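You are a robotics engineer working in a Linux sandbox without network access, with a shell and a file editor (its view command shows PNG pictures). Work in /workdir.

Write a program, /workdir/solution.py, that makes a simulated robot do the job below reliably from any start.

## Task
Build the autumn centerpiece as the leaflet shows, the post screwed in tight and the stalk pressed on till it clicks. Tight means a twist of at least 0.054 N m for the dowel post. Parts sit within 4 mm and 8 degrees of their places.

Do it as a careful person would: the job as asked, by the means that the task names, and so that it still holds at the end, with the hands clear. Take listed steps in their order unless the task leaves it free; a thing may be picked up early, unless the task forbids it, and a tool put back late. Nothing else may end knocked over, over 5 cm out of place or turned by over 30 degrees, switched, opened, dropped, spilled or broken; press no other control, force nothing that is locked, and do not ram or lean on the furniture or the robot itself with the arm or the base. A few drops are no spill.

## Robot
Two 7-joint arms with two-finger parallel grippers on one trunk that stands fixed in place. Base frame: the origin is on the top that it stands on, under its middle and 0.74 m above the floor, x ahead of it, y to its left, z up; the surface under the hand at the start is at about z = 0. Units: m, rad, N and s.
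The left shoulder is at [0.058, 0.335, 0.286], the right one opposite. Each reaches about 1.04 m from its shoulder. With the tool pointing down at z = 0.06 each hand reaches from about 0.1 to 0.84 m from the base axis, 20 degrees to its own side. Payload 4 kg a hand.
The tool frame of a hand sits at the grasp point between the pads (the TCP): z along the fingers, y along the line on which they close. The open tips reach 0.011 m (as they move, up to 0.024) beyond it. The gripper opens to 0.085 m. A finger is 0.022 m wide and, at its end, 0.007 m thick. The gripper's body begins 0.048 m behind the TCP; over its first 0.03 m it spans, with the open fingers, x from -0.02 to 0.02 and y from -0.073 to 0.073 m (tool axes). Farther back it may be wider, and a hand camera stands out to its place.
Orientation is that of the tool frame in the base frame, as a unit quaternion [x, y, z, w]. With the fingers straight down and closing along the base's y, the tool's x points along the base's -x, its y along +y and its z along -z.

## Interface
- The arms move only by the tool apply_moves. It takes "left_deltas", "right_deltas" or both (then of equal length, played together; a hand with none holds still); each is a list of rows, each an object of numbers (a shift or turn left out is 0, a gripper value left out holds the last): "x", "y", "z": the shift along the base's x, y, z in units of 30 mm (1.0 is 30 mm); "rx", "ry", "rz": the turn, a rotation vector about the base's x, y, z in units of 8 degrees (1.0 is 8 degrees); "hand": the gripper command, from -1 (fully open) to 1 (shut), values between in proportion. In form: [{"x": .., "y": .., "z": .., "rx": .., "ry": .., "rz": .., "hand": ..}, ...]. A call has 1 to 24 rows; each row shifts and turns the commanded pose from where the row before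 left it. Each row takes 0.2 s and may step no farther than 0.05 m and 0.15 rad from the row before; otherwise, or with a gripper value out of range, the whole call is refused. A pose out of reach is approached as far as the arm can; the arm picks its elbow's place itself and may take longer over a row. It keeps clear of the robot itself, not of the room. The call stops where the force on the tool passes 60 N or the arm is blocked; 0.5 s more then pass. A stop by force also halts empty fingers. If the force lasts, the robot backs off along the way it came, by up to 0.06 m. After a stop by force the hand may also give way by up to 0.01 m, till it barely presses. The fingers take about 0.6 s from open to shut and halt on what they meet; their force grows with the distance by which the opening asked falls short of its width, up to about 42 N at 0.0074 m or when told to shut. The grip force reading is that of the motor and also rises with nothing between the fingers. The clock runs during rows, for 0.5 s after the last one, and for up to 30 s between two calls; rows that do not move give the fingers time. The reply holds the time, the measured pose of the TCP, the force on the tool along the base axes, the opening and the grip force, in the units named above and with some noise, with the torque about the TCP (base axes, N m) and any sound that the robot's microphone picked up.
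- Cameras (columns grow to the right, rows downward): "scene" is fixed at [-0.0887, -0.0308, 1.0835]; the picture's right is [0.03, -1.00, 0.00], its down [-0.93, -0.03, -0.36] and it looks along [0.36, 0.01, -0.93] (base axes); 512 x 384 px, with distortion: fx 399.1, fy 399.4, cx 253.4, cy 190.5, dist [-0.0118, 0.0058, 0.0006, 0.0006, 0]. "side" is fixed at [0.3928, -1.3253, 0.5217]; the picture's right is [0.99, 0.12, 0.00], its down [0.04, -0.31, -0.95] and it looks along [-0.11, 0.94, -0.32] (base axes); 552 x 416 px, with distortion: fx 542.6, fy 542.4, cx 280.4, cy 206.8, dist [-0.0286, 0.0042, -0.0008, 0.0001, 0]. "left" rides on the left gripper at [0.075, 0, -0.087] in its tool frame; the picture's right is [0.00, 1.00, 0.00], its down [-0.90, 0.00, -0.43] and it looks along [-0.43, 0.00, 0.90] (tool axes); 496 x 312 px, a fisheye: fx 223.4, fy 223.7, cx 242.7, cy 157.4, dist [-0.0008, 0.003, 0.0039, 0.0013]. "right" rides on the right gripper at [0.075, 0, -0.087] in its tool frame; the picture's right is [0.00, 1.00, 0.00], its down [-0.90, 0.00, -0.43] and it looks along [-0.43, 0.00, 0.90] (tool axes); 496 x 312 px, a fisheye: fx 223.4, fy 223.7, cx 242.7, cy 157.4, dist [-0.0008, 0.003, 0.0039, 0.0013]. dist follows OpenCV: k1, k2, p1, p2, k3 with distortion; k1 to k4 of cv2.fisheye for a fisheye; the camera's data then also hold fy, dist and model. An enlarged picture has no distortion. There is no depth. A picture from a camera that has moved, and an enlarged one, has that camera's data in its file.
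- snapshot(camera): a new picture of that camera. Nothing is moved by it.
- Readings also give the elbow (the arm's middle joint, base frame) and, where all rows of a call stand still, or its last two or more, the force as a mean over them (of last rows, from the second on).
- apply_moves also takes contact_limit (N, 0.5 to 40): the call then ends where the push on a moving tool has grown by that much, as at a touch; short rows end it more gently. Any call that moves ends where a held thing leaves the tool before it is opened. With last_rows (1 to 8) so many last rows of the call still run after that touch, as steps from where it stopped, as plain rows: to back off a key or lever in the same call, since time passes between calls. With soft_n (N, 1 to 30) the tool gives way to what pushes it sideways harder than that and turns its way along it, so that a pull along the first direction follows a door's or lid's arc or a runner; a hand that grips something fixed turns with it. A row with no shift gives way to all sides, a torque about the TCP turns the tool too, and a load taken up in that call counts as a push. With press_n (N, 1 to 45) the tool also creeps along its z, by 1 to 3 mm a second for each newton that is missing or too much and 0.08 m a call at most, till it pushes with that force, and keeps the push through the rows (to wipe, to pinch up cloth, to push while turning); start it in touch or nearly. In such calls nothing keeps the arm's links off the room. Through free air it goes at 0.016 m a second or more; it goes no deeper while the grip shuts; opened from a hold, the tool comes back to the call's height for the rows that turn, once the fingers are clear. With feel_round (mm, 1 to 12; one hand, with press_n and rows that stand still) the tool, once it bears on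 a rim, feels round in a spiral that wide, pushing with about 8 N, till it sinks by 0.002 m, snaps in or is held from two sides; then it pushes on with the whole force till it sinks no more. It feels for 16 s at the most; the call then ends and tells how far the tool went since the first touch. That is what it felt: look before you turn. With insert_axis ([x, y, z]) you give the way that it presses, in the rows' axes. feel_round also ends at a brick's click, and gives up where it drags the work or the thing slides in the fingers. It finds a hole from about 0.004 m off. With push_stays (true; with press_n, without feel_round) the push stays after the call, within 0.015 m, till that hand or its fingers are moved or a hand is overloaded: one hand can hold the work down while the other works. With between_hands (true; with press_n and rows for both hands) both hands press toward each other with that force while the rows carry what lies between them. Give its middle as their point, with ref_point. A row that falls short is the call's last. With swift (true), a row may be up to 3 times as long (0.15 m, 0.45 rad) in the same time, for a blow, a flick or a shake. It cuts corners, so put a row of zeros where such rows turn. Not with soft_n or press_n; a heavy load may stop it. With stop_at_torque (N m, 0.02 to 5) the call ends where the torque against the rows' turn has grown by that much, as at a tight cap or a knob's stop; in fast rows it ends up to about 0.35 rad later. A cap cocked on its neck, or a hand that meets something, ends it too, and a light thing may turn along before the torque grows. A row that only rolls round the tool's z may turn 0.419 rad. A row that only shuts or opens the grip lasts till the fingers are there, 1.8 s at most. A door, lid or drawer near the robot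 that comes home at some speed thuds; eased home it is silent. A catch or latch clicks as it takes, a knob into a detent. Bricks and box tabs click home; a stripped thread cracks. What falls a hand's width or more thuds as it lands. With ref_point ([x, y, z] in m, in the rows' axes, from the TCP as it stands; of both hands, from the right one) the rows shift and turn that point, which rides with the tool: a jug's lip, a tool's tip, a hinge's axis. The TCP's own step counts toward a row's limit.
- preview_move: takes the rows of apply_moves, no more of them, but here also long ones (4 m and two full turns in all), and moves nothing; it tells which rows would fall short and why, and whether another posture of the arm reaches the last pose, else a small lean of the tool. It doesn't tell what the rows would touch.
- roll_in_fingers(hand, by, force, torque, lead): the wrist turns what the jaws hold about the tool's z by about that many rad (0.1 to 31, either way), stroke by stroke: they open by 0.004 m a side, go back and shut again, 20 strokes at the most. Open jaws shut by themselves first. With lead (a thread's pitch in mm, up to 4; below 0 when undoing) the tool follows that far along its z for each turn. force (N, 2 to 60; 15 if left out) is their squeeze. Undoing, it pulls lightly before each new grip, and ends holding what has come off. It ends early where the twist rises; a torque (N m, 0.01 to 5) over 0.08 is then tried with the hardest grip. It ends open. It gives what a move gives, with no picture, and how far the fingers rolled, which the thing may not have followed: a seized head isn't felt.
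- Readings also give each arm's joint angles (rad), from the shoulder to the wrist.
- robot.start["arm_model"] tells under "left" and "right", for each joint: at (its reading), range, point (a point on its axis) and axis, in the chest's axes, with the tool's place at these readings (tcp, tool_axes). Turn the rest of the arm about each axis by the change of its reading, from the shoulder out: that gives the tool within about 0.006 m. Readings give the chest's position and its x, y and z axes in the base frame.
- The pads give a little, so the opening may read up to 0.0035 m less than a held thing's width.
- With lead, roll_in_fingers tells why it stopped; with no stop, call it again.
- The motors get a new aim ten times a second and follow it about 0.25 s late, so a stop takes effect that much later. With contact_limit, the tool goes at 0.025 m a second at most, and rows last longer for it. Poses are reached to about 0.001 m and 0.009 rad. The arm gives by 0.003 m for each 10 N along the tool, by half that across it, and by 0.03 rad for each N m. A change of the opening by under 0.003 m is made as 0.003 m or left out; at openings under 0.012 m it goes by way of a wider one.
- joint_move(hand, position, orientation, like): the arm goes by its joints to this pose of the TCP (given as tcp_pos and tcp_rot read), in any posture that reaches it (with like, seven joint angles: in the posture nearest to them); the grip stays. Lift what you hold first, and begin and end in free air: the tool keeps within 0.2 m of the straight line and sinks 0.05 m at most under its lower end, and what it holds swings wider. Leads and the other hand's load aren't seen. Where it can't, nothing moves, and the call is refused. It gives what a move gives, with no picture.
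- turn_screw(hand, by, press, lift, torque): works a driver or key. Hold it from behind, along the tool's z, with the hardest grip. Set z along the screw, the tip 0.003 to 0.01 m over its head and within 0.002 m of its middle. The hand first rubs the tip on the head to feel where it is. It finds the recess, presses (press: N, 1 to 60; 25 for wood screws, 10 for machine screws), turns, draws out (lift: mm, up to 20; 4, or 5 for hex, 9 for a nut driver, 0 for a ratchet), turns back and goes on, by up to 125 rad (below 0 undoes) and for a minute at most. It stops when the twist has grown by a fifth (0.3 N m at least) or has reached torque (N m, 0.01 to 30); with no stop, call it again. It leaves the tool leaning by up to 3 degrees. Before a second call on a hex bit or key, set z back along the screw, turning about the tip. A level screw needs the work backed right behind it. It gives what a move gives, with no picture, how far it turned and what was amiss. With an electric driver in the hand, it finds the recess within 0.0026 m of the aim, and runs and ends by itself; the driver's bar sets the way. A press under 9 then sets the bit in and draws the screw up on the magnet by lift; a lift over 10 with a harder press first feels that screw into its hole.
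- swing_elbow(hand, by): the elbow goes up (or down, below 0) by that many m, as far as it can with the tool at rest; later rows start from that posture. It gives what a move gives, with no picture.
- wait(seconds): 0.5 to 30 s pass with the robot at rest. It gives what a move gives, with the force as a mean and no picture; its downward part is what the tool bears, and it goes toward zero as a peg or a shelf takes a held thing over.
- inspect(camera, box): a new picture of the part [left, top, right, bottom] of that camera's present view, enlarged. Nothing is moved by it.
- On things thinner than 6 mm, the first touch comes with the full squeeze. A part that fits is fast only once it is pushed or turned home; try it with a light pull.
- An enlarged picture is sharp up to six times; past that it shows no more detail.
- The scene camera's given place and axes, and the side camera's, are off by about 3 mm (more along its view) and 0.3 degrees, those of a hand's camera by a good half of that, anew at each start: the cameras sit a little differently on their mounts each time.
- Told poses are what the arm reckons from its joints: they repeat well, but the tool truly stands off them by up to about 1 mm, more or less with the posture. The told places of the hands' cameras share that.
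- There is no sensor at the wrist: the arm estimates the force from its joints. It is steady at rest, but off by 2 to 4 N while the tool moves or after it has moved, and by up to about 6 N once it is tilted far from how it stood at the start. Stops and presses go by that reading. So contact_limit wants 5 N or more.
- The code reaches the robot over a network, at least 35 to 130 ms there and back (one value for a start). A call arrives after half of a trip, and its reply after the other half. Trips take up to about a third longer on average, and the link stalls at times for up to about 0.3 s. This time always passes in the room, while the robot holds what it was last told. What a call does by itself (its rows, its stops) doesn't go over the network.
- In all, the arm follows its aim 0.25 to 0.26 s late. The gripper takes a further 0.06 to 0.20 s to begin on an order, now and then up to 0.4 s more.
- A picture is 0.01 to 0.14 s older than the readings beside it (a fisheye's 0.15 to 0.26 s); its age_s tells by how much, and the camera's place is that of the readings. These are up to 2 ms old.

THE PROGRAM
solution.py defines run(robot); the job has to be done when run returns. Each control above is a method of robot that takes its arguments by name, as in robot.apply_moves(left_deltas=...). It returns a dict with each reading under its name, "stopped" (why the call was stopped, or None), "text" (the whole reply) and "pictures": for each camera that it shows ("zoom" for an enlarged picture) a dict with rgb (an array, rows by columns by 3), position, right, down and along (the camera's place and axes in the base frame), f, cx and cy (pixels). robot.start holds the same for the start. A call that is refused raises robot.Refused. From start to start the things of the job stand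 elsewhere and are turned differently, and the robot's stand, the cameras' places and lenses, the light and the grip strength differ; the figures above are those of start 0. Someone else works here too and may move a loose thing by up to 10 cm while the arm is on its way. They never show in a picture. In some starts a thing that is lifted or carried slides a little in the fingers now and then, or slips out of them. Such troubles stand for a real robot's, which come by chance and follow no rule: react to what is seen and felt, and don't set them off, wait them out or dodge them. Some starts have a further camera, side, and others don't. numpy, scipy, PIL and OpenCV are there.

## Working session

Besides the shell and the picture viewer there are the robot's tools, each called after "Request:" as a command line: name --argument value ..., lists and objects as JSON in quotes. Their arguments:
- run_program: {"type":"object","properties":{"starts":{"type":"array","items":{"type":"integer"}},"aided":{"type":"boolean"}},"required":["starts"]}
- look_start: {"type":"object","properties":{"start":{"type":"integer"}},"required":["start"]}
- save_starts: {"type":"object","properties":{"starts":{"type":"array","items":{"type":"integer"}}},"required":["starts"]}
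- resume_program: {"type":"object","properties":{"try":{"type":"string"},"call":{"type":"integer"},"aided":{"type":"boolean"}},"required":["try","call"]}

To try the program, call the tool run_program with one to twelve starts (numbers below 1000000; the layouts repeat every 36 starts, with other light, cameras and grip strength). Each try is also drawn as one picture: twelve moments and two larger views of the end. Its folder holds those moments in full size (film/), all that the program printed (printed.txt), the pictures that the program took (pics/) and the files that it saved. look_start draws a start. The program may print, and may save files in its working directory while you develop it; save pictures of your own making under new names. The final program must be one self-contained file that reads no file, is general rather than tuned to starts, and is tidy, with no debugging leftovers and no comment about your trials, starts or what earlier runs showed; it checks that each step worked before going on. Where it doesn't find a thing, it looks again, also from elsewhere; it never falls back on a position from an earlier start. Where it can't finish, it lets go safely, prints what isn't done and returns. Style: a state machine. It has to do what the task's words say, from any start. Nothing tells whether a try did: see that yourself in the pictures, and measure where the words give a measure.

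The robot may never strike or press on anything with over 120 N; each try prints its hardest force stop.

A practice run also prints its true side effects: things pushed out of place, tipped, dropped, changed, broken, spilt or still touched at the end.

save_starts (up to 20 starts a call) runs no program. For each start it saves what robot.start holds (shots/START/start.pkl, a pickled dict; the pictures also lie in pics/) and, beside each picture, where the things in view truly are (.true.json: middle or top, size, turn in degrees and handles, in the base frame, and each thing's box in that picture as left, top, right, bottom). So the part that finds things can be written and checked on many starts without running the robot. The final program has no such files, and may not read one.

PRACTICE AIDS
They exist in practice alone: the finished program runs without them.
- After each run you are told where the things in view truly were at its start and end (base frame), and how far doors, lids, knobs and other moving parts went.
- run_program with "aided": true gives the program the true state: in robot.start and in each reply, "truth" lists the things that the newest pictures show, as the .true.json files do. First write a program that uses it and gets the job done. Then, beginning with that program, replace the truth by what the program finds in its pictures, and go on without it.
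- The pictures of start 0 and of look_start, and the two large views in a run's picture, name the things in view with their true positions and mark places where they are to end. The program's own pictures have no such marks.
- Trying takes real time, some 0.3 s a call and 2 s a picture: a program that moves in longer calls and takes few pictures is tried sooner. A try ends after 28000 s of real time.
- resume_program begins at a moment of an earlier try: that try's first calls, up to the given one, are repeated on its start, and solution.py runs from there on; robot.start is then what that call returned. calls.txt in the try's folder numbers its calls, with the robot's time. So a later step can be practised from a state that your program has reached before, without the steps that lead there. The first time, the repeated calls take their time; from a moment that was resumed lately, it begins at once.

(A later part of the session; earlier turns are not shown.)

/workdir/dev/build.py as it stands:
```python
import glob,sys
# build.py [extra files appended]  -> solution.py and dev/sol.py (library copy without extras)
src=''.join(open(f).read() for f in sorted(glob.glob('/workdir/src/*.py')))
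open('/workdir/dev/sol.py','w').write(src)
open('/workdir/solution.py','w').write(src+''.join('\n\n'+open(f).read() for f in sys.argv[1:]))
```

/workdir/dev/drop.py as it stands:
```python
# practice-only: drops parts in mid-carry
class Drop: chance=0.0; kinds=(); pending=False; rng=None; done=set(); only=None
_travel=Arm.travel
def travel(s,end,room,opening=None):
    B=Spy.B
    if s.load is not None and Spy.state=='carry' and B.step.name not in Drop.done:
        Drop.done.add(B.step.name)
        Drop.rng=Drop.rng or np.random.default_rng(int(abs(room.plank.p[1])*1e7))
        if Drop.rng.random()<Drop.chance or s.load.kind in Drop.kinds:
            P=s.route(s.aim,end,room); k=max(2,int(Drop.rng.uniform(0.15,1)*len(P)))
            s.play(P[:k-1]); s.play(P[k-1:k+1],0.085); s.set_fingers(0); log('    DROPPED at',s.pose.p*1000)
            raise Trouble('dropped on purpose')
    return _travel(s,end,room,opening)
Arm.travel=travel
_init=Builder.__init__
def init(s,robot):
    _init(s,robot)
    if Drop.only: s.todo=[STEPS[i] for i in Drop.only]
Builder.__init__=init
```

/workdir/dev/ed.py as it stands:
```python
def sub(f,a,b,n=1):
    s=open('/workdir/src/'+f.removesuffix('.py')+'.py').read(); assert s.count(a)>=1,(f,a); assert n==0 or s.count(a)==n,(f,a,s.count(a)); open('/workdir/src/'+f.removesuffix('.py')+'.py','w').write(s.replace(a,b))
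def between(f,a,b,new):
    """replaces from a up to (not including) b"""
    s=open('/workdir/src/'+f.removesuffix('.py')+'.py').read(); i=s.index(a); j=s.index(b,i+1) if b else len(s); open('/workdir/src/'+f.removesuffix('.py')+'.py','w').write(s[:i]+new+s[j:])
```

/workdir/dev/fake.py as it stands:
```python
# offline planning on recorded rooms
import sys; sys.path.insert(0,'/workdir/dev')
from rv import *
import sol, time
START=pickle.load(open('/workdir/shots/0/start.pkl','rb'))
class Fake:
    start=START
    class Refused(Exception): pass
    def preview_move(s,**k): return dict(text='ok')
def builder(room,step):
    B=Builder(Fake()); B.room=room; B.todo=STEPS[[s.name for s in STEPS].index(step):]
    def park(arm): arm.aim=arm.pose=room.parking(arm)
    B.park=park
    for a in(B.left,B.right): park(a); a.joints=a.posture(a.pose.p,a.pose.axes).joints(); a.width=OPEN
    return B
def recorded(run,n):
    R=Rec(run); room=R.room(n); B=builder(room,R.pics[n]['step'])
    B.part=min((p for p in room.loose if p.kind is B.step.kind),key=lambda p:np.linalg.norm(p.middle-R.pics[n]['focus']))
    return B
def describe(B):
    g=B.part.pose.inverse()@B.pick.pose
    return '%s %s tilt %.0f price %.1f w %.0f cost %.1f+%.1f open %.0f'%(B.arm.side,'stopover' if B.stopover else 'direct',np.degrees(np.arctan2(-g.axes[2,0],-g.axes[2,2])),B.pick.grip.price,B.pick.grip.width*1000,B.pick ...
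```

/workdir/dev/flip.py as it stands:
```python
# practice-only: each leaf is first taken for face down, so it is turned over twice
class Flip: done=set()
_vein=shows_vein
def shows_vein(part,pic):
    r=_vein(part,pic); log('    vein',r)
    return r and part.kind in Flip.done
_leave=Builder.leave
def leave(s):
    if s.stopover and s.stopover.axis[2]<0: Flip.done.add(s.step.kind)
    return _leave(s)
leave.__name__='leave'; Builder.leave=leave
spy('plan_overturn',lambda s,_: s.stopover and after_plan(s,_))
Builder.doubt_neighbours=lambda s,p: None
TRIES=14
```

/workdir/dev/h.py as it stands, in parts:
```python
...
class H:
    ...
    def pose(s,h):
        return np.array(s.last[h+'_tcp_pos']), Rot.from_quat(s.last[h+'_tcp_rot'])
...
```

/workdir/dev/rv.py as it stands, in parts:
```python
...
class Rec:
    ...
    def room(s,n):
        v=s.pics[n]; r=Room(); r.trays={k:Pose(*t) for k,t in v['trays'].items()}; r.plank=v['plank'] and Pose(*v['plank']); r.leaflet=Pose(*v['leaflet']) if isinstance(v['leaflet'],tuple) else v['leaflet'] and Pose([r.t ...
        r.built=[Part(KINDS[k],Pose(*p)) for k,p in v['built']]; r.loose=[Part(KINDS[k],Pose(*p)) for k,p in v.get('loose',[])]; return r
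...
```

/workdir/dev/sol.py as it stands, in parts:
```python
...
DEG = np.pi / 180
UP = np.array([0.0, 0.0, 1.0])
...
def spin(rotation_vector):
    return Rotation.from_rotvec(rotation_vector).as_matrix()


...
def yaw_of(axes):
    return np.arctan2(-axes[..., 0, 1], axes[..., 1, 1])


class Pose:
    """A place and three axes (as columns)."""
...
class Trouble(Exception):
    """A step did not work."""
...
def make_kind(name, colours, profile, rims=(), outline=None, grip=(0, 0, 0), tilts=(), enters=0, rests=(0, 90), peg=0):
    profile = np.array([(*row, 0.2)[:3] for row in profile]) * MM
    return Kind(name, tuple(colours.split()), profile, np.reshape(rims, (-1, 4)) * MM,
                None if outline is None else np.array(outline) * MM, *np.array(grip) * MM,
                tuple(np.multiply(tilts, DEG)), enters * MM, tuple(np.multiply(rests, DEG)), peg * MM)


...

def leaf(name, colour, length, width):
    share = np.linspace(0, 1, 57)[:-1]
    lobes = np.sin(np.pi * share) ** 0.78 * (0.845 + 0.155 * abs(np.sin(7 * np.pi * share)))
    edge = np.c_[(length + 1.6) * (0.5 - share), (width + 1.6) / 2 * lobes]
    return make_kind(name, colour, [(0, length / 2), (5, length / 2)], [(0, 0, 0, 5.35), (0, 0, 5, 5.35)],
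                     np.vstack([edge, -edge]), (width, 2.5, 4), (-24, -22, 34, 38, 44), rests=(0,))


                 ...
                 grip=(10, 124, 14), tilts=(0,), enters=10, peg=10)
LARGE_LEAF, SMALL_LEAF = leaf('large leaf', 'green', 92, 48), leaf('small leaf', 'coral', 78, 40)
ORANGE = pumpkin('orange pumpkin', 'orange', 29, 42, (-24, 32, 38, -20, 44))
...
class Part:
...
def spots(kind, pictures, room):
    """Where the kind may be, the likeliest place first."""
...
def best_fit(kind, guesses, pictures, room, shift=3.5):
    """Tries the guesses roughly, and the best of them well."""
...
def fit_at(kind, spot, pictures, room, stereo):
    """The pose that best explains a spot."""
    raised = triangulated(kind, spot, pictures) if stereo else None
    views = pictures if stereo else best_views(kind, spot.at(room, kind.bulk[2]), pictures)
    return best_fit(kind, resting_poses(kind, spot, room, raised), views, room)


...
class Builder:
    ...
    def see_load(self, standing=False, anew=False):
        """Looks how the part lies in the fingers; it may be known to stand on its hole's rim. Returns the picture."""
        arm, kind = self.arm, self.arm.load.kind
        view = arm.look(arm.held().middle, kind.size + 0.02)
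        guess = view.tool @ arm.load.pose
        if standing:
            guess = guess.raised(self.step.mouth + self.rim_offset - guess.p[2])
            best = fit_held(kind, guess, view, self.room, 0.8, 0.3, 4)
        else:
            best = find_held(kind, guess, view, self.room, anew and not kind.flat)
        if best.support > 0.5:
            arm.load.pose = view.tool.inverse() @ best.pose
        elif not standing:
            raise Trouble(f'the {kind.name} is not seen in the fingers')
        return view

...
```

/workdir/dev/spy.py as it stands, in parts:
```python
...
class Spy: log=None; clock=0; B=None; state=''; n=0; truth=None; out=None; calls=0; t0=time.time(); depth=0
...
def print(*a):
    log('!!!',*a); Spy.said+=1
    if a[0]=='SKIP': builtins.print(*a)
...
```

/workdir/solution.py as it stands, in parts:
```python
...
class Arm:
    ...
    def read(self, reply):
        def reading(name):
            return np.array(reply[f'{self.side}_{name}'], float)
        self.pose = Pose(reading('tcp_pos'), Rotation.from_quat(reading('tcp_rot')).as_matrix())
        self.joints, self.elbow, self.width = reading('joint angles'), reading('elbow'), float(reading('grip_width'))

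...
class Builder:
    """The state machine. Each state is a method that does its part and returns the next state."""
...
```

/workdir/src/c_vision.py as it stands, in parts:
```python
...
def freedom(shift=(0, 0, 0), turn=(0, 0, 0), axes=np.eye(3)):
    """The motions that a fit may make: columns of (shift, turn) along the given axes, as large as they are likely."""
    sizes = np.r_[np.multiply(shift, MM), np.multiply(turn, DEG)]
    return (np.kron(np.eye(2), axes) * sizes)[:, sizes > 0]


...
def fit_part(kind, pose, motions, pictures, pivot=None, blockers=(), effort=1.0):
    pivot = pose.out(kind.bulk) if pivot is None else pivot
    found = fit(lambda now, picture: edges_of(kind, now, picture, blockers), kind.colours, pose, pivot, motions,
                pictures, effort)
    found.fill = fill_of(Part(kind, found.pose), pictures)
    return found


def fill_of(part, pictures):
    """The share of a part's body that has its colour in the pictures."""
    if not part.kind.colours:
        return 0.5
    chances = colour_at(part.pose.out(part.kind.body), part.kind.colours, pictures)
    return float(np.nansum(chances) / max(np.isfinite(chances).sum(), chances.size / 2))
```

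View /workdir/m.png

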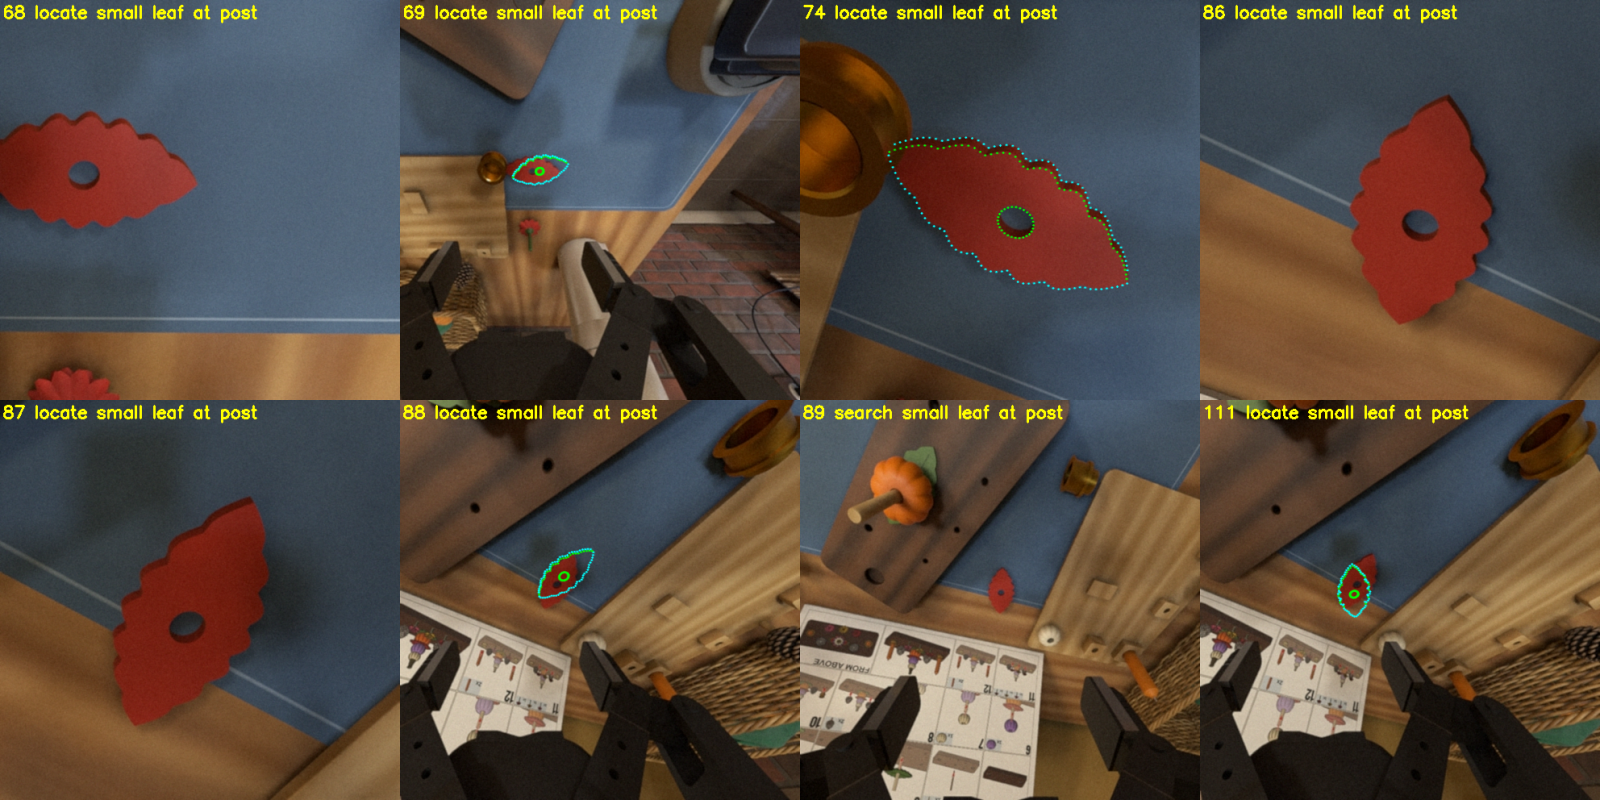

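```bash
cd /workdir/dev; cat > t28.py <<'E'
from fake import *
R=Rec('030_start91')
for ns in ((86,87),(109,110),(117,118),(159,160)):
    V=[R[n] for n in ns]; room=R.room(ns[0]); kind=SMALL_LEAF
    part=[p for p in room.loose if p.kind is kind][0]
    T=[t for t in R.pics[ns[0]]['truth'] if 'small' in t['name']][0]; print(ns,R.pics[ns[0]]['state'],T['centre'],T['yaw'],'guess',part.pose.p.round(3),np.degrees(yaw_of(part.pose.axes)).round(),R.pics[ns[0]]['side'],R.pics[ns[0]]['cast'])
    true=Part(kind,Pose(np.array(T['centre'])-[0,0,0.0025],spin(T['yaw']*DEG*UP)))
    f=fit_part(kind,true.pose,freedom((2,2,2),(1,1,3)),V); print('  true fit %.2f %.2f %.2f'%(f.support,f.weakest,f.fill),[round(fill_of(Part(kind,f.pose),[v]),2) for v in V], {c:round(fill_of(Part(replace(kind,colours=(c,)),f.pose),V),2) for c in V[0].shares if fill_of(Part(replace(kind,colours=(c,)),f.pose),V)>0.03})
    for f in [best_fit(kind,[part.pose],V,room)]+[fit_at(kind,s,V,room,True) for s in spots(kind,V,room)[:2]]:
        print('  fit %.2f %.2f %.2f'%(f.support,f.weakest,f.fill),f.pose.p.round(3),np.degrees(yaw_of(f.pose.axes)).round())
E
python3 t28.py; cat ../src/c0_colours.py | cut -c1-150; sed -n 268,322p ../src/c_vision.py
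```

```text
(86, 87) locate [0.395, 0.046, 0.003] 12.0 guess [ 0.4   0.05 -0.  ] 12.0 left [ 0.01 -0.02 -0.24  0.  ]
  true fit 0.86 0.77 0.33 [0.39, 0.26] {np.str_('red'): 0.64, np.str_('coral'): 0.33}
  fit 0.86 0.78 0.33 [0.4  0.05 0.  ] 12.0
  fit 0.24 0.18 0.21 [0.38 0.05 0.  ] 163.0
(109, 110) locate [0.395, 0.046, 0.003] 12.0 guess [ 0.4   0.05 -0.  ] 12.0 left [ 0.01 -0.02 -0.24  0.  ]
  true fit 0.91 0.82 0.31 [0.35, 0.27] {np.str_('red'): 0.66, np.str_('coral'): 0.31}
  fit 0.91 0.82 0.31 [ 0.4   0.05 -0.  ] 12.0
  fit 0.31 0.22 0.27 [ 0.39  0.04 -0.  ] -1.0
(117, 118) locate [0.395, 0.046, 0.003] 12.0 guess [0.38 0.03 0.  ] 66.0 left [ 0.01 -0.02 -0.24  0.  ]
  true fit 0.92 0.85 0.29 [0.3, 0.28] {np.str_('red'): 0.68, np.str_('coral'): 0.29}
  fit 0.15 0.14 0.16 [ 0.38  0.03 -0.  ] 61.0
  fit 0.27 0.22 0.25 [0.39 0.04 0.  ] -2.0
(159, 160) check [0.285, -0.088, 0.08] 131.0 guess [ 0.28 -0.09  0.08] 152.0 right [ 0.07  0.   -0.14  0.  ]
  true fit 0.85 0.83 0.29 [0.35, 0.24] {np.str_('red'): 0.55, np.str_('orange'): 0.04, np.str_('coral'): 0.29, np.str_('pale'): 0.06, np.str_('other'): 0.05}
  fit 0.80 0.93 0.29 [ 0.28 -0.09  0.08] 131.0
  fit 0.80 0.93 0.29 [ 0.28 -0.09  0.08] 131.0


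# ---------------------------------------------------------------- colours

# Swatches: the colour, its log weight, and the middle and spread of warmth, tint, lightness and roughness.
SWATCHES = [
    ('other',   5.3, ( 0.50,  0.03, 5.32, -4.22), (0.13, 0.039, 0.14, 0.31)),
    ('other',   6.4, (-0.08, -0.01, 4.12, -3.58), (0.14, 0.072, 0.33, 0.57)),
    ('other',   9.0, ( 0.64,  0.03, 5.21, -3.31), (0.06, 0.027, 0.17, 0.61)),
    ('other',   8.2, (-0.19, -0.04, 4.71, -3.43), (0.05, 0.014, 0.20, 0.55)),
    ('other',   9.6, (-0.19, -0.03, 4.63, -4.06), (0.07, 0.018, 0.17, 0.22)),
    ('other',   8.3, ( 0.65,  0.06, 4.88, -3.75), (0.09, 0.027, 0.24, 0.45)),
    ('other',  11.6, ( 0.66,  0.04, 5.14, -4.30), (0.07, 0.021, 0.18, 0.27)),
    ('other',   4.0, ( 0.64,  0.08, 4.77, -3.12), (0.20, 0.072, 0.43, 0.60)),
    ('other',  11.0, (-0.20, -0.04, 4.85, -4.27), (0.05, 0.014, 0.15, 0.16)),
    ('paper',   5.4, ( 0.18,  0.02, 4.90, -3.29), (0.07, 0.028, 0.31, 0.70)),
    ('paper',   8.7, ( 0.16,  0.01, 5.40, -4.30), (0.04, 0.011, 0.15, 0.18)),
    ('pale',    8.9, ( 0.43, -0.04, 5.37, -4.24), (0.06, 0.026, 0.13, 0.24)),
    ('pale',    4.1, ( 0.64, -0.04, 4.92, -2.68), (0.16, 0.044, 0.52, 0.60)),
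    ('pale',    8.9, ( 0.57, -0.01, 5.02, -3.85), (0.07, 0.024, 0.23, 0.75)),
    ('walnut',  6.1, ( 0.35,  0.12, 4.74, -4.03), (0.09, 0.018, 0.22, 0.29)),
    ('walnut',  5.4, ( 0.42,  0.12, 4.33, -3.28), (0.19, 0.027, 0.37, 0.73)),
    ('green',   3.1, ( 0.59, -0.46, 3.64, -2.25), (0.15, 0.175, 0.39, 0.55)),
    ('green',   6.3, ( 0.34, -0.41, 4.78, -3.28), (0.10, 0.120, 0.19, 0.76)),
    ('coral',   4.8, ( 0.80,  0.54, 4.82, -3.20), (0.18, 0.091, 0.39, 0.75)),
    ('orange',  7.1, ( 1.56, -0.08, 4.90, -3.36), (0.15, 0.065, 0.19, 0.74)),
    ('orange',  7.3, ( 0.89,  0.07, 5.35, -3.37), (0.13, 0.049, 0.14, 0.77)),
    ('orange',  2.2, ( 0.97,  0.39, 4.58, -2.75), (0.29, 0.171, 0.35, 0.67)),
    ('lilac',   6.7, (-0.06,  0.41, 4.90, -2.90), (0.08, 0.061, 0.30, 0.68)),
    ('lilac',   4.8, ( 0.18,  0.38, 4.13, -2.67), (0.13, 0.111, 0.25, 0.59)),
    ('cream',   5.7, ( 0.42, -0.03, 4.82, -2.84), (0.14, 0.032, 0.33, 0.55)),
    ('cream',   6.2, ( 0.26, -0.02, 5.41, -2.87), (0.05, 0.015, 0.21, 0.70)),
    ('olive',   6.3, ( 0.54, -0.10, 3.87, -2.51), (0.12, 0.040, 0.28, 0.67)),
    ('olive',   0.7, ( 0.60, -0.01, 3.44, -1.92), (0.13, 0.113, 0.60, 0.51)),
    ('olive',   9.2, ( 0.41, -0.07, 4.51, -3.04), (0.10, 0.026, 0.18, 0.56)),
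    ('scales',  6.4, ( 0.41,  0.08, 4.07, -1.68), (0.08, 0.022, 0.32, 0.46)),
    ('scales',  2.9, ( 0.47,  0.11, 3.68, -1.02), (0.16, 0.076, 0.35, 0.49)),
    ('brass',   1.8, ( 1.83, -0.53, 4.65, -2.87), (0.11, 0.081, 0.07, 0.36)),
    ('brass',   4.1, ( 1.37, -0.25, 4.59, -2.52), (0.14, 0.064, 0.24, 0.64)),
    ('brass',   1.2, ( 0.62, -0.17, 5.26, -2.57), (0.25, 0.126, 0.49, 0.62)),
    ('brass',   0.0, ( 1.21,  0.29, 3.64, -1.96), (0.28, 0.144, 0.39, 0.65)),
    ('red',     4.8, ( 0.69,  0.73, 4.07, -2.30), (0.07, 0.062, 0.28, 0.52)),
    ('red',     4.5, ( 0.82,  0.78, 4.50, -2.60), (0.15, 0.060, 0.35, 0.60)),
    ('red',     1.6, ( 0.60,  0.44, 4.20, -1.75), (0.22, 0.225, 0.43, 0.47)),
    ('yellow',  1.1, ( 0.80, -0.04, 3.81, -1.65), (0.17, 0.163, 0.71, 0.43)),
    ('yellow',  3.9, ( 1.17, -0.35, 4.35, -2.01), (0.12, 0.071, 0.27, 0.62)),
    ('pink',    4.2, ( 0.40,  0.84, 4.24, -1.96), (0.12, 0.236, 0.36, 0.59)),
]


def colour_shares(looks):
    """For each colour, a map of the chance that a pixel has it."""
    names, weights, middles, spreads = (np.array(column) for column in zip(*SWATCHES))
    terms = np.hstack([middles, np.full_like(middles, -0.5)]) / np.tile(spreads, 2) ** 2
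    fits = terms.astype(np.float32) @ np.dstack([looks, looks ** 2]).reshape(-1, 8).T
    fits += (weights - 0.5 * ((middles / spreads) ** 2).sum(1))[:, None].astype(np.float32)
    fits = np.exp(np.maximum(fits - fits.max(0), -30))
    fits /= fits.sum(0)
    return {name: fits[names == name].sum(0).reshape(looks.shape[:2]) for name in set(names)}


@dataclass
class Fit:
    pose: Pose
    support: float      # how well the pictures show the expected edges, about 0 to 1
    weakest: float      # the same for the picture that shows them worst
    fill: float = 0.0   # the share of it that has the expected colour

    @property
    def score(self):
        return self.support + 0.6 * self.fill


def fit(edges_for, colours, pose, pivot, motions, pictures, effort=1.0):
    """The pose near the given one whose edges the pictures show best, by a narrowing random search."""
    random = np.random.default_rng(0)
    count, trials = motions.shape[1] + 1, int(400 * effort)
    state, doubt = np.zeros(count), np.eye(count)
    for narrowest in (0.25, 0.06, 0.0) if effort >= 1 else (0.2, 0.0):
        now, base = moved(pose, pivot, motions @ state[:-1]), np.r_[state[:-1], 0]
        probes = [Probes(picture, edges_for(now, picture), colours, pivot + motions[:3] @ state[:-1], motions, doubt)
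                  for picture in pictures]
        probes = [probe for probe in probes if probe.count >= 8]
        if not probes:
            return Fit(pose, 0.0, 0.0)
        for round_number in range(5):
            tried = state + random.standard_normal((trials, count)) @ doubt.T
            tried[0] = state
            worth = -0.5 * (tried ** 2).sum(1)
            for probe in probes:
                table = probe.table(0.35 * np.linalg.norm(probe.gains @ doubt, axis=1))
                worth += probe.rewards(table, tried - base).sum(1) * min(0.5, 70 / probe.count)
            best = tried[np.argsort(-worth)[:trials // 12]]
            if narrowest == 0 and round_number == 4:
                best = best[:8]
            state = best[:len(best) // 2].mean(0)
            scatter = (best - state).T @ (best - state) / len(best)
            doubt = np.linalg.cholesky(0.8 * scatter + 0.2 * doubt @ doubt.T * 0.5 + 1e-8 * np.eye(count))
        doubt = np.linalg.cholesky(doubt @ doubt.T + narrowest ** 2 * np.eye(count))
    rewards = [probe.rewards(probe.table(0.0), (state - base)[None]) for probe in probes]
    gains = np.array([(reward - CHANCE_REWARD).sum() for reward in rewards])
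    lines = np.array([max(probe.outer.sum(), 0.6 * probe.count) for probe in probes])
    return Fit(moved(pose, pivot, motions @ state[:-1]), CHANCE_REWARD + gains.sum() / lines.sum(),
               CHANCE_REWARD + (gains / lines).min())


def fit_part(kind, pose, motions, pictures, pivot=None, blockers=(), effort=1.0):
    pivot = pose.out(kind.bulk) if pivot is None else pivot
    found = fit(lambda now, picture: edges_of(kind, now, picture, blockers), kind.colours, pose, pivot, motions,
                pictures, effort)
    found.fill = fill_of(Part(kind, found.pose), pictures)
    return found
```

```bash
cd /workdir/dev; python3 - <<'E'
from ed import *
sub('b_kit',"leaf('small leaf', 'coral', 78, 40)","leaf('small leaf', 'coral red', 78, 40)")
sub('b_kit','''def leaf(name, colour, length, width):''','''def leaf(name, colours, length, width):''')
sub('b_kit','''    return make_kind(name, colour, [(0, length / 2), (5, length / 2)]''','''    return make_kind(name, colours, [(0, length / 2), (5, length / 2)]''')
E
cd ..; python3 dev/build.py; cd dev; python3 t28.py; cat osurvey.py; cat t19.py
```

```text
(86, 87) locate [0.395, 0.046, 0.003] 12.0 guess [ 0.4   0.05 -0.  ] 12.0 left [ 0.01 -0.02 -0.24  0.  ]
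  true fit 1.23 1.14 0.97 [0.98, 0.96] {np.str_('coral'): 0.33, np.str_('red'): 0.64}
  fit 1.23 1.13 0.97 [0.4  0.05 0.  ] 12.0
  fit 1.23 1.14 0.97 [0.4  0.05 0.  ] 12.0
(109, 110) locate [0.395, 0.046, 0.003] 12.0 guess [ 0.4   0.05 -0.  ] 12.0 left [ 0.01 -0.02 -0.24  0.  ]
  true fit 1.26 1.16 0.97 [0.98, 0.96] {np.str_('coral'): 0.31, np.str_('red'): 0.66}
  fit 1.26 1.16 0.97 [ 0.4   0.05 -0.  ] 12.0
  fit 1.26 1.17 0.97 [ 0.4   0.05 -0.  ] 12.0
(117, 118) locate [0.395, 0.046, 0.003] 12.0 guess [0.38 0.03 0.  ] 66.0 left [ 0.01 -0.02 -0.24  0.  ]
  true fit 1.26 1.20 0.97 [0.98, 0.96] {np.str_('coral'): 0.29, np.str_('red'): 0.68}
  fit 0.20 0.18 0.48 [0.38 0.03 0.  ] 65.0
  fit 1.26 1.21 0.97 [ 0.4   0.05 -0.  ] 12.0
(159, 160) check [0.285, -0.088, 0.08] 131.0 guess [ 0.28 -0.09  0.08] 152.0 right [ 0.07  0.   -0.14  0.  ]
  true fit 1.20 1.18 0.85 [0.83, 0.86] {np.str_('other'): 0.05, np.str_('coral'): 0.29, np.str_('red'): 0.55, np.str_('pale'): 0.06, np.str_('orange'): 0.04}
  fit 1.20 1.31 0.85 [ 0.28 -0.09  0.08] 131.0
  fit 0.33 0.48 0.76 [ 0.28 -0.08  0.08] 117.0
# offline survey on recorded pictures
import sys; sys.path.insert(0,'/workdir/dev')
from rv import *
for r in sys.argv[1:]:
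    R=Rec(r); t0=time.time()
    sv=[n for n,v in R.pics.items() if v['state']=='survey']
    first=[sv[0]]
    for n in sv[1:]:
        if len(first)>=8 and np.linalg.norm(R.pics[n]['tool'][0][1]-R.pics[sv[0]]['tool'][0][1])<0.005 and R.pics[n]['side']=='right': break
        first.append(n)
    P=[R[n] for n in first]; T=[t for p in P for t in p.v['truth'] or []]
    for p in P: p.recast(0.0)
    for s in('left','right'):
        own=[p for p in P if p.v['side']==s]; c=colour_cast(find_tray(s,P).pose,own)
        for p in own: p.recast(c)
    trays={s:find_tray(s,P) for s in('left','right')}; plank=find_plank(P)
    room=Room({s:f.pose for s,f in trays.items()},plank.pose); room.leaflet=find_leaflet(room,P)
    take_stock([s.kind for s in STEPS],P,room); out=[]
    for p in room.loose:
        m=p.pose.out([0,0,0.054 if p.kind is CANDLE else p.kind.height/2]); c=[t for t in T if NAMES.get(t['name']) is p.kind]; tilt=np.degrees(np.arccos(np.clip(p.pose.axis[2],-1,1)))
        if not c: out.append('%s at %s tilt %.0f'%(p.kind.name,np.round(m*1000),tilt)); continue
        t=min(c,key=lambda t:np.linalg.norm(m-t['centre'])); e=np.linalg.norm(m-t['centre'])*1000
        if e>7 or (abs(tilt-t['tilt'])>12 and 'pumpkin' not in p.kind.name): out.append('%s off %.0f tilt %.0f/%d'%(p.kind.name,e,tilt,t['tilt']))
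    k=[s.kind for s in STEPS]
    for p in room.loose: k.remove(p.kind)
    print(r,len(P),'boards',' '.join('%.2f'%f.score for f in(plank,*trays.values())),'leaflet',np.round((room.leaflet.p-room.trays['left'].p)*1000),'%.1f'%(yaw_of(room.leaflet.axes)/DEG),out,'MISSING',[x.name for x in k],'%.0fs'%(time.time()-t0),flush=True)
# the whole locate step on recorded pictures
from rv import *
def err(kind,pose,v):
    m=pose.out([0,0,0.054 if kind is CANDLE else kind.height/2]); c=[t for t in v['truth'] if NAMES.get(t['name']) is kind]
    if not c: return 0,0,'tilt %.0f'%np.degrees(np.arccos(pose.axis[2]))
    t=min(c,key=lambda t:np.linalg.norm(m-t['centre'])); d=np.linalg.norm(m-t['centre'])*1000; a=np.degrees(np.arccos(pose.axis[2]))
    return d,t['tilt'],'%.1f mm %.0f/%d'%(d,a,t['tilt'])
for d in sorted(sum([glob.glob(f'/workdir/runs/{r}*') for r in sys.argv[1].split(',')],[])):
  if not os.path.exists(d+'/rec.pkl'): continue
  R=Rec(d)
  for f in R.fits:
    kind=KINDS[f['kind']]; pose=Pose(*f['pose'])
    if f['tag']=='locate' and len(f['pics'])==2 and sys.argv[2] in kind.name and err(kind,pose,R.pics[f['pics'][1]])[1]>int(sys.argv[3]):
        B=Builder.__new__(Builder); B.views=V=[R[n] for n in f['pics']]; B.room=room=R.room(f['pics'][0])
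        part=min((p for p in room.loose if p.kind is kind),key=lambda p:np.linalg.norm(p.pose.out(kind.bulk)-V[0].focus))
        fits=B.seen_near(part,[best_fit(kind,[part.pose],V,room)])
        out=[]
        if fits:
            a=max(fits,key=likelihood); b=max(a,best_fit(kind,lookalikes(kind,a.pose),V,room),key=likelihood)
            out=['%.2f'%a.score,err(kind,a.pose,V[-1].v)[2],'-> %.2f'%b.score,err(kind,b.pose,V[-1].v)[2]]
        print(d[-11:],f['pics'][0],kind.name,'prior',err(kind,part.pose,V[-1].v)[2],'|',*out,flush=True); R.cache.clear()
```

```bash
cd /workdir/dev; python3 - <<'E'
from ed import *
sub('g_job','''        elif not standing:
            raise Trouble(f'the {kind.name} is not seen in the fingers')''','''        elif not standing and self.stopover is None:
            raise Trouble(f'the {kind.name} is not seen in the fingers')''')
E
cd ..; python3 dev/build.py; cd dev; (timeout 560 python3 osurvey.py 028_start58 028_start59 028_start72 028_start73 028_start74 028_start75 028_start76 028_start77 027_start46 027_start47 027_start48 027_start49 027_start50 027_start51 > /tmp/a.txt 2>&1 &) ; timeout 560 python3 osurvey.py 028_start78 028_start79 028_start80 028_start81 029_start82 029_start83 029_start84 029_start85 030_start86 030_start87 030_start88 030_start89 030_start90 030_start91 > /tmp/b.txt 2>&1; sleep 15; cat /tmp/a.txt /tmp/b.txt | sed 's/boards.*\] [-0-9.]* \[/[/' | cut -c1-220
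```

```text
028_start58 10 ['stalk at [ 400. -535.   18.] tilt 96'] MISSING [] 30s
028_start59 10 ['stalk at [ 357. -389.   17.] tilt 99'] MISSING ['holder'] 24s
028_start72 12 ['stalk at [ 316. -369.   16.] tilt 96'] MISSING [] 30s
028_start73 10 ['stalk at [ 470. -410.   16.] tilt 94'] MISSING [] 23s
028_start74 12 ['stalk at [ 297. -239.   17.] tilt 100'] MISSING [] 26s
028_start75 10 ['stalk at [ 487. -337.   17.] tilt 90'] MISSING [] 20s
028_start76 12 ['orange pumpkin off 12 tilt 40/0', 'stalk at [ 309. -424.   16.] tilt 98'] MISSING ['holder'] 26s
028_start77 10 ['orange pumpkin off 9 tilt 28/0', 'stalk at [ 513. -514.    7.] tilt 96', 'holder off 8 tilt 0/34'] MISSING [] 24s
027_start46 10 ['orange pumpkin off 279 tilt 39/0', 'stalk at [ 341. -398.   23.] tilt 0'] MISSING [] 20s
027_start47 12 ['stalk at [ 434. -270.   17.] tilt 96'] MISSING [] 24s
027_start48 10 ['stalk at [ 409. -332.   18.] tilt 92', 'cone off 18 tilt 36/0', 'cone off 4 tilt 61/108'] MISSING [] 26s
027_start49 12 ['stalk at [ 265. -256.   16.] tilt 96'] MISSING [] 25s
027_start50 12 ['orange pumpkin off 8 tilt 25/0', 'stalk at [ 356. -412.    8.] tilt 95'] MISSING [] 24s
027_start51 10 ['stalk at [ 456. -526.    8.] tilt 104', 'holder off 5 tilt 174/0'] MISSING [] 20s
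028_start78 12 ['stalk at [ 428. -428.   16.] tilt 92'] MISSING [] 34s
028_start79 10 ['stalk at [ 308. -280.   16.] tilt 98'] MISSING ['holder'] 25s
028_start80 10 ['stalk at [ 343. -456.   17.] tilt 96'] MISSING [] 25s
028_start81 10 ['stalk at [ 544. -585.   11.] tilt 89'] MISSING [] 26s
029_start82 10 ['stalk at [ 341. -397.   24.] tilt 0'] MISSING [] 21s
029_start83 12 ['stalk at [ 431. -270.   17.] tilt 96'] MISSING [] 26s
029_start84 10 ['stalk at [ 409. -333.   19.] tilt 92', 'cone off 5 tilt 60/108'] MISSING [] 26s
029_start85 12 ['stalk at [ 264. -258.   17.] tilt 96'] MISSING [] 30s
030_start86 12 ['stalk at [ 357. -413.    7.] tilt 95'] MISSING [] 26s
030_start87 10 ['stalk at [ 457. -524.    9.] tilt 97'] MISSING [] 24s
030_start88 12 ['stalk at [ 473. -425.    7.] tilt 97'] MISSING [] 29s
030_start89 10 ['stalk at [ 417. -497.   12.] tilt 117'] MISSING [] 23s
030_start90 10 ['stalk at [ 280. -485.   16.] tilt 96'] MISSING [] 25s
030_start91 10 ['stalk at [ 365. -439.   15.] tilt 96', 'cone off 18 tilt 44/0'] MISSING [] 20s
```

```bash
cd /workdir; sed -i '/doubt_neighbours/d' dev/flip.py; cat >> dev/flip.py <<'E'
_done=Builder.done
def done(s):
    r=_done(s)
    if len(s.todo)<=12: s.todo=[]
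    return r
done.__name__='done'; Builder.done=done
E
cat > /tmp/cfg.py <<'E'
Drop.chance=0.0; Spy.cap=2000
E
python3 dev/build.py dev/spy.py dev/drop.py dev/flip.py /tmp/cfg.py; python3 -c "import ast;ast.parse(open('solution.py').read())"; awk 'length>120' src/*.py
```

```text
(no output)
```

Request:
run_program --starts '[87,88,91,92,93,94]' --aided true

```text
start 87: the program ran to its end; ended at 634 s after 360 calls; force stops 0; side effects: none; picture: runs/031_start87/film.png
truly, at the start (base frame, m): centerpiece plank middle [0.263, -0.076, 0.016], turned -94.0 degrees; large wooden leaf middle [0.345, 0.191, 0.021], turned -90.0 degrees; orange wooden pumpkin middle [0.234, 0.199, 0.03], turned 161.0 degrees; small wooden leaf middle [0.347, -0.321, 0.021], turned -90.0 degrees; lilac wooden pumpkin middle [0.142, -0.28, 0.018], turned -90.0 degrees; cream wooden pumpkin middle [0.432, 0.126, 0.023], turned -86.0 degrees; candle holder middle [0.142, 0.156, 0.016], turned -90.0 degrees; dinner candle middle [0.445, 0.302, 0.063], turned -90.0 degrees; pegged pine cone middle [0.391, 0.316, 0.044], turned 17.0 degrees; candle holder middle [0.29, -0.374, 0.025], turned 100.0 degrees; dinner candle middle [0.445, -0.43, 0.063], turned -90.0 degrees; pegged pine cone middle [0.411, -0.353, 0.044], turned -28.0 degrees; red silk dahlia middle [0.255, 0.302, 0.04], turned -90.0 degrees; yellow silk dahlia middle [0.169, -0.392, 0.031], turned 176.0 degrees; pink silk dahlia middle [0.22, -0.458, 0.04], turned -118.0 degrees; dowel post middle [0.445, 0.23, 0.078], turned -90.0 degrees
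truly, at the end (base frame, m): centerpiece plank middle [0.265, -0.075, 0.016], turned -94.0 degrees; large wooden leaf middle [0.28, -0.075, 0.033], turned -95.0 degrees; orange wooden pumpkin middle [0.28, -0.075, 0.057], turned -102.0 degrees; small wooden leaf middle [0.28, -0.075, 0.08], turned -95.0 degrees; lilac wooden pumpkin middle [0.142, -0.28, 0.018], turned -90.0 degrees; cream wooden pumpkin middle [0.432, 0.126, 0.023], turned -86.0 degrees; candle holder middle [0.142, 0.156, 0.016], turned -90.0 degrees; dinner candle middle [0.445, 0.302, 0.063], turned -90.0 degrees; pegged pine cone middle [0.391, 0.316, 0.044], turned 17.0 degrees; candle holder middle [0.29, -0.374, 0.025], turned 100.0 degrees; dinner candle middle [0.445, -0.43, 0.063], turned -90.0 degrees; pegged pine cone middle [0.411, -0.353, 0.044], turned -28.0 degrees; red silk dahlia middle [0.255, 0.302, 0.04], turned -90.0 degrees; yellow silk dahlia middle [0.169, -0.392, 0.031], turned 176.0 degrees; pink silk dahlia middle [0.22, -0.458, 0.04], turned -118.0 degrees; dowel post middle [0.28, -0.076, 0.09], turned -147.0 degrees

start 88: the program ran to its end; ended at 690 s after 376 calls; force stops 0; side effects: none; picture: runs/031_start88/film.png
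truly, at the start (base frame, m): centerpiece plank middle [0.272, 0.039, 0.016], turned -90.0 degrees; large wooden leaf middle [0.345, 0.291, 0.021], turned -90.0 degrees; orange wooden pumpkin middle [0.258, 0.26, 0.03], turned -90.0 degrees; small wooden leaf middle [0.347, -0.221, 0.021], turned -90.0 degrees; lilac wooden pumpkin middle [0.133, -0.204, 0.018], turned -94.0 degrees; cream wooden pumpkin middle [0.486, 0.268, 0.023], turned 6.0 degrees; candle holder middle [0.113, 0.206, 0.016], turned 142.0 degrees; dinner candle middle [0.445, 0.402, 0.063], turned -90.0 degrees; pegged pine cone middle [0.427, 0.259, 0.044], turned -95.0 degrees; candle holder middle [0.474, -0.23, 0.025], turned -137.0 degrees; dinner candle middle [0.445, -0.33, 0.063], turned -90.0 degrees; pegged pine cone middle [0.27, -0.222, 0.044], turned -23.0 degrees; red silk dahlia middle [0.255, 0.402, 0.04], turned -90.0 degrees; yellow silk dahlia middle [0.246, -0.375, 0.04], turned -47.0 degrees; pink silk dahlia middle [0.16, -0.328, 0.031], turned 173.0 degrees; dowel post middle [0.445, 0.33, 0.078], turned -90.0 degrees
truly, at the end (base frame, m): centerpiece plank middle [0.272, 0.039, 0.016], turned -90.0 degrees; large wooden leaf middle [0.287, 0.038, 0.033], turned 90.0 degrees; orange wooden pumpkin middle [0.288, 0.04, 0.057], turned -100.0 degrees; small wooden leaf middle [0.287, 0.04, 0.08], turned -95.0 degrees; lilac wooden pumpkin middle [0.133, -0.204, 0.018], turned -94.0 degrees; cream wooden pumpkin middle [0.486, 0.268, 0.023], turned 6.0 degrees; candle holder middle [0.113, 0.206, 0.016], turned 142.0 degrees; dinner candle middle [0.445, 0.402, 0.063], turned -90.0 degrees; pegged pine cone middle [0.427, 0.259, 0.044], turned -95.0 degrees; candle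 holder middle [0.474, -0.23, 0.025], turned -137.0 degrees; dinner candle middle [0.445, -0.33, 0.063], turned -90.0 degrees; pegged pine cone middle [0.27, -0.222, 0.044], turned -23.0 degrees; red silk dahlia middle [0.255, 0.402, 0.04], turned -90.0 degrees; yellow silk dahlia middle [0.246, -0.375, 0.04], turned -47.0 degrees; pink silk dahlia middle [0.16, -0.328, 0.031], turned 173.0 degrees; dowel post middle [0.287, 0.039, 0.09], turned -142.0 degrees

start 91: the program ran to its end; ended at 635 s after 346 calls; force stops 0; side effects: none; picture: runs/031_start91/film.png
truly, at the start (base frame, m): centerpiece plank middle [0.292, -0.073, 0.016], turned 152.0 degrees; large wooden leaf middle [0.345, 0.191, 0.021], turned -90.0 degrees; orange wooden pumpkin middle [0.053, 0.176, 0.021], turned 71.0 degrees; small wooden leaf middle [0.347, -0.321, 0.021], turned -90.0 degrees; lilac wooden pumpkin middle [0.213, -0.314, 0.027], turned 96.0 degrees; cream wooden pumpkin middle [0.444, 0.146, 0.023], turned -168.0 degrees; candle holder middle [0.219, 0.125, 0.025], turned -85.0 degrees; dinner candle middle [0.445, 0.302, 0.063], turned -90.0 degrees; pegged pine cone middle [0.296, 0.334, 0.044], turned -179.0 degrees; candle holder middle [0.522, -0.317, 0.017], turned 91.0 degrees; dinner candle middle [0.445, -0.43, 0.063], turned -90.0 degrees; pegged pine cone middle [0.418, -0.265, 0.035], turned 160.0 degrees; red silk dahlia middle [0.252, 0.21, 0.04], turned 100.0 degrees; yellow silk dahlia middle [0.157, -0.504, 0.031], turned 57.0 degrees; pink silk dahlia middle [0.219, -0.424, 0.04], turned 109.0 degrees; dowel post middle [0.445, 0.23, 0.078], turned -90.0 degrees
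truly, at the end (base frame, m): centerpiece plank middle [0.292, -0.073, 0.016], turned 152.0 degrees; large wooden leaf middle [0.286, -0.087, 0.033], turned 152.0 degrees; orange wooden pumpkin middle [0.285, -0.087, 0.057], turned -77.0 degrees; small wooden leaf middle [0.284, -0.086, 0.08], turned -28.0 degrees; lilac wooden pumpkin middle [0.213, -0.314, 0.027], turned 96.0 degrees; cream wooden pumpkin middle [0.393, 0.169, 0.023], turned -168.0 degrees; candle holder middle [0.219, 0.125, 0.025], turned -86.0 degrees; dinner candle middle [0.445, 0.302, 0.063], turned -90.0 degrees; pegged pine cone middle [0.296, 0.334, 0.044], turned -179.0 degrees; candle holder middle [0.522, -0.317, 0.017], turned 91.0 degrees; dinner candle middle [0.445, -0.43, 0.063], turned -90.0 degrees; pegged pine cone middle [0.418, -0.265, 0.035], turned 160.0 degrees; red silk dahlia middle [0.252, 0.21, 0.04], turned 100.0 degrees; yellow silk dahlia middle [0.157, -0.504, 0.031], turned 57.0 degrees; pink silk dahlia middle [0.219, -0.424, 0.04], turned 109.0 degrees; dowel post middle [0.285, -0.087, 0.09], turned -147.0 degrees

start 92: the program ran to its end; ended at 639 s after 345 calls; force stops 0; side effects: none; picture: runs/031_start92/film.png
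truly, at the start (base frame, m): centerpiece plank middle [0.272, -0.187, 0.016], turned -88.0 degrees; large wooden leaf middle [0.345, 0.091, 0.021], turned -90.0 degrees; orange wooden pumpkin middle [0.13, 0.017, 0.021], turned 155.0 degrees; small wooden leaf middle [0.347, -0.421, 0.021], turned -90.0 degrees; lilac wooden pumpkin middle [0.077, -0.428, 0.018], turned -101.0 degrees; cream wooden pumpkin middle [0.409, 0.072, 0.023], turned -2.0 degrees; candle holder middle [0.252, 0.13, 0.025], turned -90.0 degrees; dinner candle middle [0.445, 0.202, 0.063], turned -90.0 degrees; pegged pine cone middle [0.265, 0.032, 0.044], turned -109.0 degrees; candle holder middle [0.352, -0.534, 0.025], turned 117.0 degrees; dinner candle middle [0.445, -0.53, 0.063], turned -90.0 degrees; pegged pine cone middle [0.499, -0.513, 0.035], turned 173.0 degrees; red silk dahlia middle [0.155, 0.107, 0.031], turned -97.0 degrees; yellow silk dahlia middle [0.082, -0.542, 0.031], turned 37.0 degrees; pink silk dahlia middle [0.229, -0.569, 0.04], turned 44.0 degrees; dowel post middle [0.445, 0.13, 0.078], turned -90.0 degrees
truly, at the end (base frame, m): centerpiece plank middle [0.273, -0.187, 0.016], turned -88.0 degrees; large wooden leaf middle [0.288, -0.188, 0.033], turned 91.0 degrees; orange wooden pumpkin middle [0.288, -0.186, 0.057], turned 164.0 degrees; small wooden leaf middle [0.288, -0.186, 0.08], turned -88.0 degrees; lilac wooden pumpkin middle [0.077, -0.428, 0.018], turned -101.0 degrees; cream wooden pumpkin middle [0.409, 0.072, 0.023], turned -2.0 degrees; candle holder middle [0.252, 0.13, 0.025], turned -90.0 degrees; dinner candle middle [0.445, 0.202, 0.063], turned -90.0 degrees; pegged pine cone middle [0.265, 0.032, 0.044], turned -109.0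 degrees; candle holder middle [0.352, -0.534, 0.025], turned 117.0 degrees; dinner candle middle [0.445, -0.53, 0.063], turned -90.0 degrees; pegged pine cone middle [0.499, -0.513, 0.035], turned 173.0 degrees; red silk dahlia middle [0.155, 0.107, 0.031], turned -97.0 degrees; yellow silk dahlia middle [0.082, -0.542, 0.031], turned 37.0 degrees; pink silk dahlia middle [0.229, -0.569, 0.04], turned 44.0 degrees; dowel post middle [0.288, -0.187, 0.09], turned -134.0 degrees

start 93: the program ran to its end; ended at 689 s after 368 calls; force stops 0; side effects: none; picture: runs/031_start93/film.png
truly, at the start (base frame, m): centerpiece plank middle [0.292, -0.157, 0.016], turned 16.0 degrees; large wooden leaf middle [0.345, 0.091, 0.021], turned -90.0 degrees; orange wooden pumpkin middle [0.254, 0.103, 0.03], turned -120.0 degrees; small wooden leaf middle [0.347, -0.421, 0.021], turned -90.0 degrees; lilac wooden pumpkin middle [0.212, -0.4, 0.027], turned -60.0 degrees; cream wooden pumpkin middle [0.402, 0.076, 0.023], turned -95.0 degrees; candle holder middle [0.106, 0.011, 0.016], turned -130.0 degrees; dinner candle middle [0.445, 0.202, 0.063], turned -90.0 degrees; pegged pine cone middle [0.393, 0.213, 0.044], turned 64.0 degrees; candle holder middle [0.283, -0.422, 0.025], turned -64.0 degrees; dinner candle middle [0.445, -0.53, 0.063], turned -90.0 degrees; pegged pine cone middle [0.486, -0.454, 0.044], turned 50.0 degrees; red silk dahlia middle [0.255, 0.202, 0.04], turned -90.0 degrees; yellow silk dahlia middle [0.252, -0.48, 0.04], turned -90.0 degrees; pink silk dahlia middle [0.081, -0.51, 0.031], turned -132.0 degrees; dowel post middle [0.445, 0.13, 0.078], turned -90.0 degrees
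truly, at the end (base frame, m): centerpiece plank middle [0.292, -0.157, 0.016], turned 16.0 degrees; large wooden leaf middle [0.287, -0.143, 0.033], turned 16.0 degrees; orange wooden pumpkin middle [0.288, -0.143, 0.057], turned -150.0 degrees; small wooden leaf middle [0.287, -0.143, 0.08], turned 18.0 degrees; lilac wooden pumpkin middle [0.212, -0.4, 0.027], turned -60.0 degrees; cream wooden pumpkin middle [0.402, 0.076, 0.023], turned -95.0 degrees; candle holder middle [0.106, 0.011, 0.016], turned -130.0 degrees; dinner candle middle [0.445, 0.202, 0.063], turned -90.0 degrees; pegged pine cone middle [0.393, 0.213, 0.044], turned 64.0 degrees; candle holder middle [0.283, -0.422, 0.025], turned -64.0 degrees; dinner candle middle [0.445, -0.53, 0.063], turned -90.0 degrees; pegged pine cone middle [0.486, -0.454, 0.044], turned 50.0 degrees; red silk dahlia middle [0.255, 0.203, 0.04], turned -91.0 degrees; yellow silk dahlia middle [0.252, -0.48, 0.04], turned -90.0 degrees; pink silk dahlia middle [0.081, -0.51, 0.031], turned -132.0 degrees; dowel post middle [0.287, -0.143, 0.09], turned -112.0 degrees

start 94: the program ran to its end; ended at 772 s after 452 calls; force stops 0; side effects: none; picture: runs/031_start94/film.png
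truly, at the start (base frame, m): centerpiece plank middle [0.319, -0.168, 0.016], turned -122.0 degrees; large wooden leaf middle [0.345, 0.091, 0.021], turned -90.0 degrees; orange wooden pumpkin middle [0.258, 0.06, 0.03], turned -90.0 degrees; small wooden leaf middle [0.347, -0.421, 0.021], turned -90.0 degrees; lilac wooden pumpkin middle [0.112, -0.46, 0.018], turned -17.0 degrees; cream wooden pumpkin middle [0.544, 0.133, 0.014], turned -96.0 degrees; candle holder middle [0.101, 0.063, 0.016], turned 166.0 degrees; dinner candle middle [0.445, 0.202, 0.063], turned -90.0 degrees; pegged pine cone middle [0.55, 0.064, 0.035], turned 123.0 degrees; candle holder middle [0.378, -0.585, 0.025], turned -36.0 degrees; dinner candle middle [0.445, -0.53, 0.063], turned -90.0 degrees; pegged pine cone middle [0.428, -0.476, 0.044], turned -74.0 degrees; red silk dahlia middle [0.255, 0.202, 0.04], turned -90.0 degrees; yellow silk dahlia middle [0.15, -0.578, 0.031], turned -149.0 degrees; pink silk dahlia middle [0.252, -0.555, 0.04], turned -90.0 degrees; dowel post middle [0.445, 0.13, 0.078], turned -90.0 degrees
truly, at the end (base frame, m): centerpiece plank middle [0.319, -0.168, 0.016], turned -122.0 degrees; large wooden leaf middle [0.333, -0.175, 0.033], turned -121.0 degrees; orange wooden pumpkin middle [0.332, -0.176, 0.057], turned -79.0 degrees; small wooden leaf middle [0.332, -0.175, 0.08], turned -122.0 degrees; lilac wooden pumpkin middle [0.112, -0.46, 0.018], turned -17.0 degrees; cream wooden pumpkin middle [0.544, 0.133, 0.014], turned -96.0 degrees; candle holder middle [0.101, 0.063, 0.016], turned 166.0 degrees; dinner candle middle [0.445, 0.202, 0.063], turned -90.0 degrees; pegged pine cone middle [0.55, 0.064, 0.035], turned 123.0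 degrees; candle holder middle [0.378, -0.585, 0.025], turned -36.0 degrees; dinner candle middle [0.445, -0.53, 0.063], turned -90.0 degrees; pegged pine cone middle [0.428, -0.476, 0.044], turned -74.0 degrees; red silk dahlia middle [0.255, 0.202, 0.04], turned -90.0 degrees; yellow silk dahlia middle [0.15, -0.578, 0.031], turned -149.0 degrees; pink silk dahlia middle [0.252, -0.555, 0.04], turned -90.0 degrees; dowel post middle [0.332, -0.176, 0.09], turned -122.0 degrees
```

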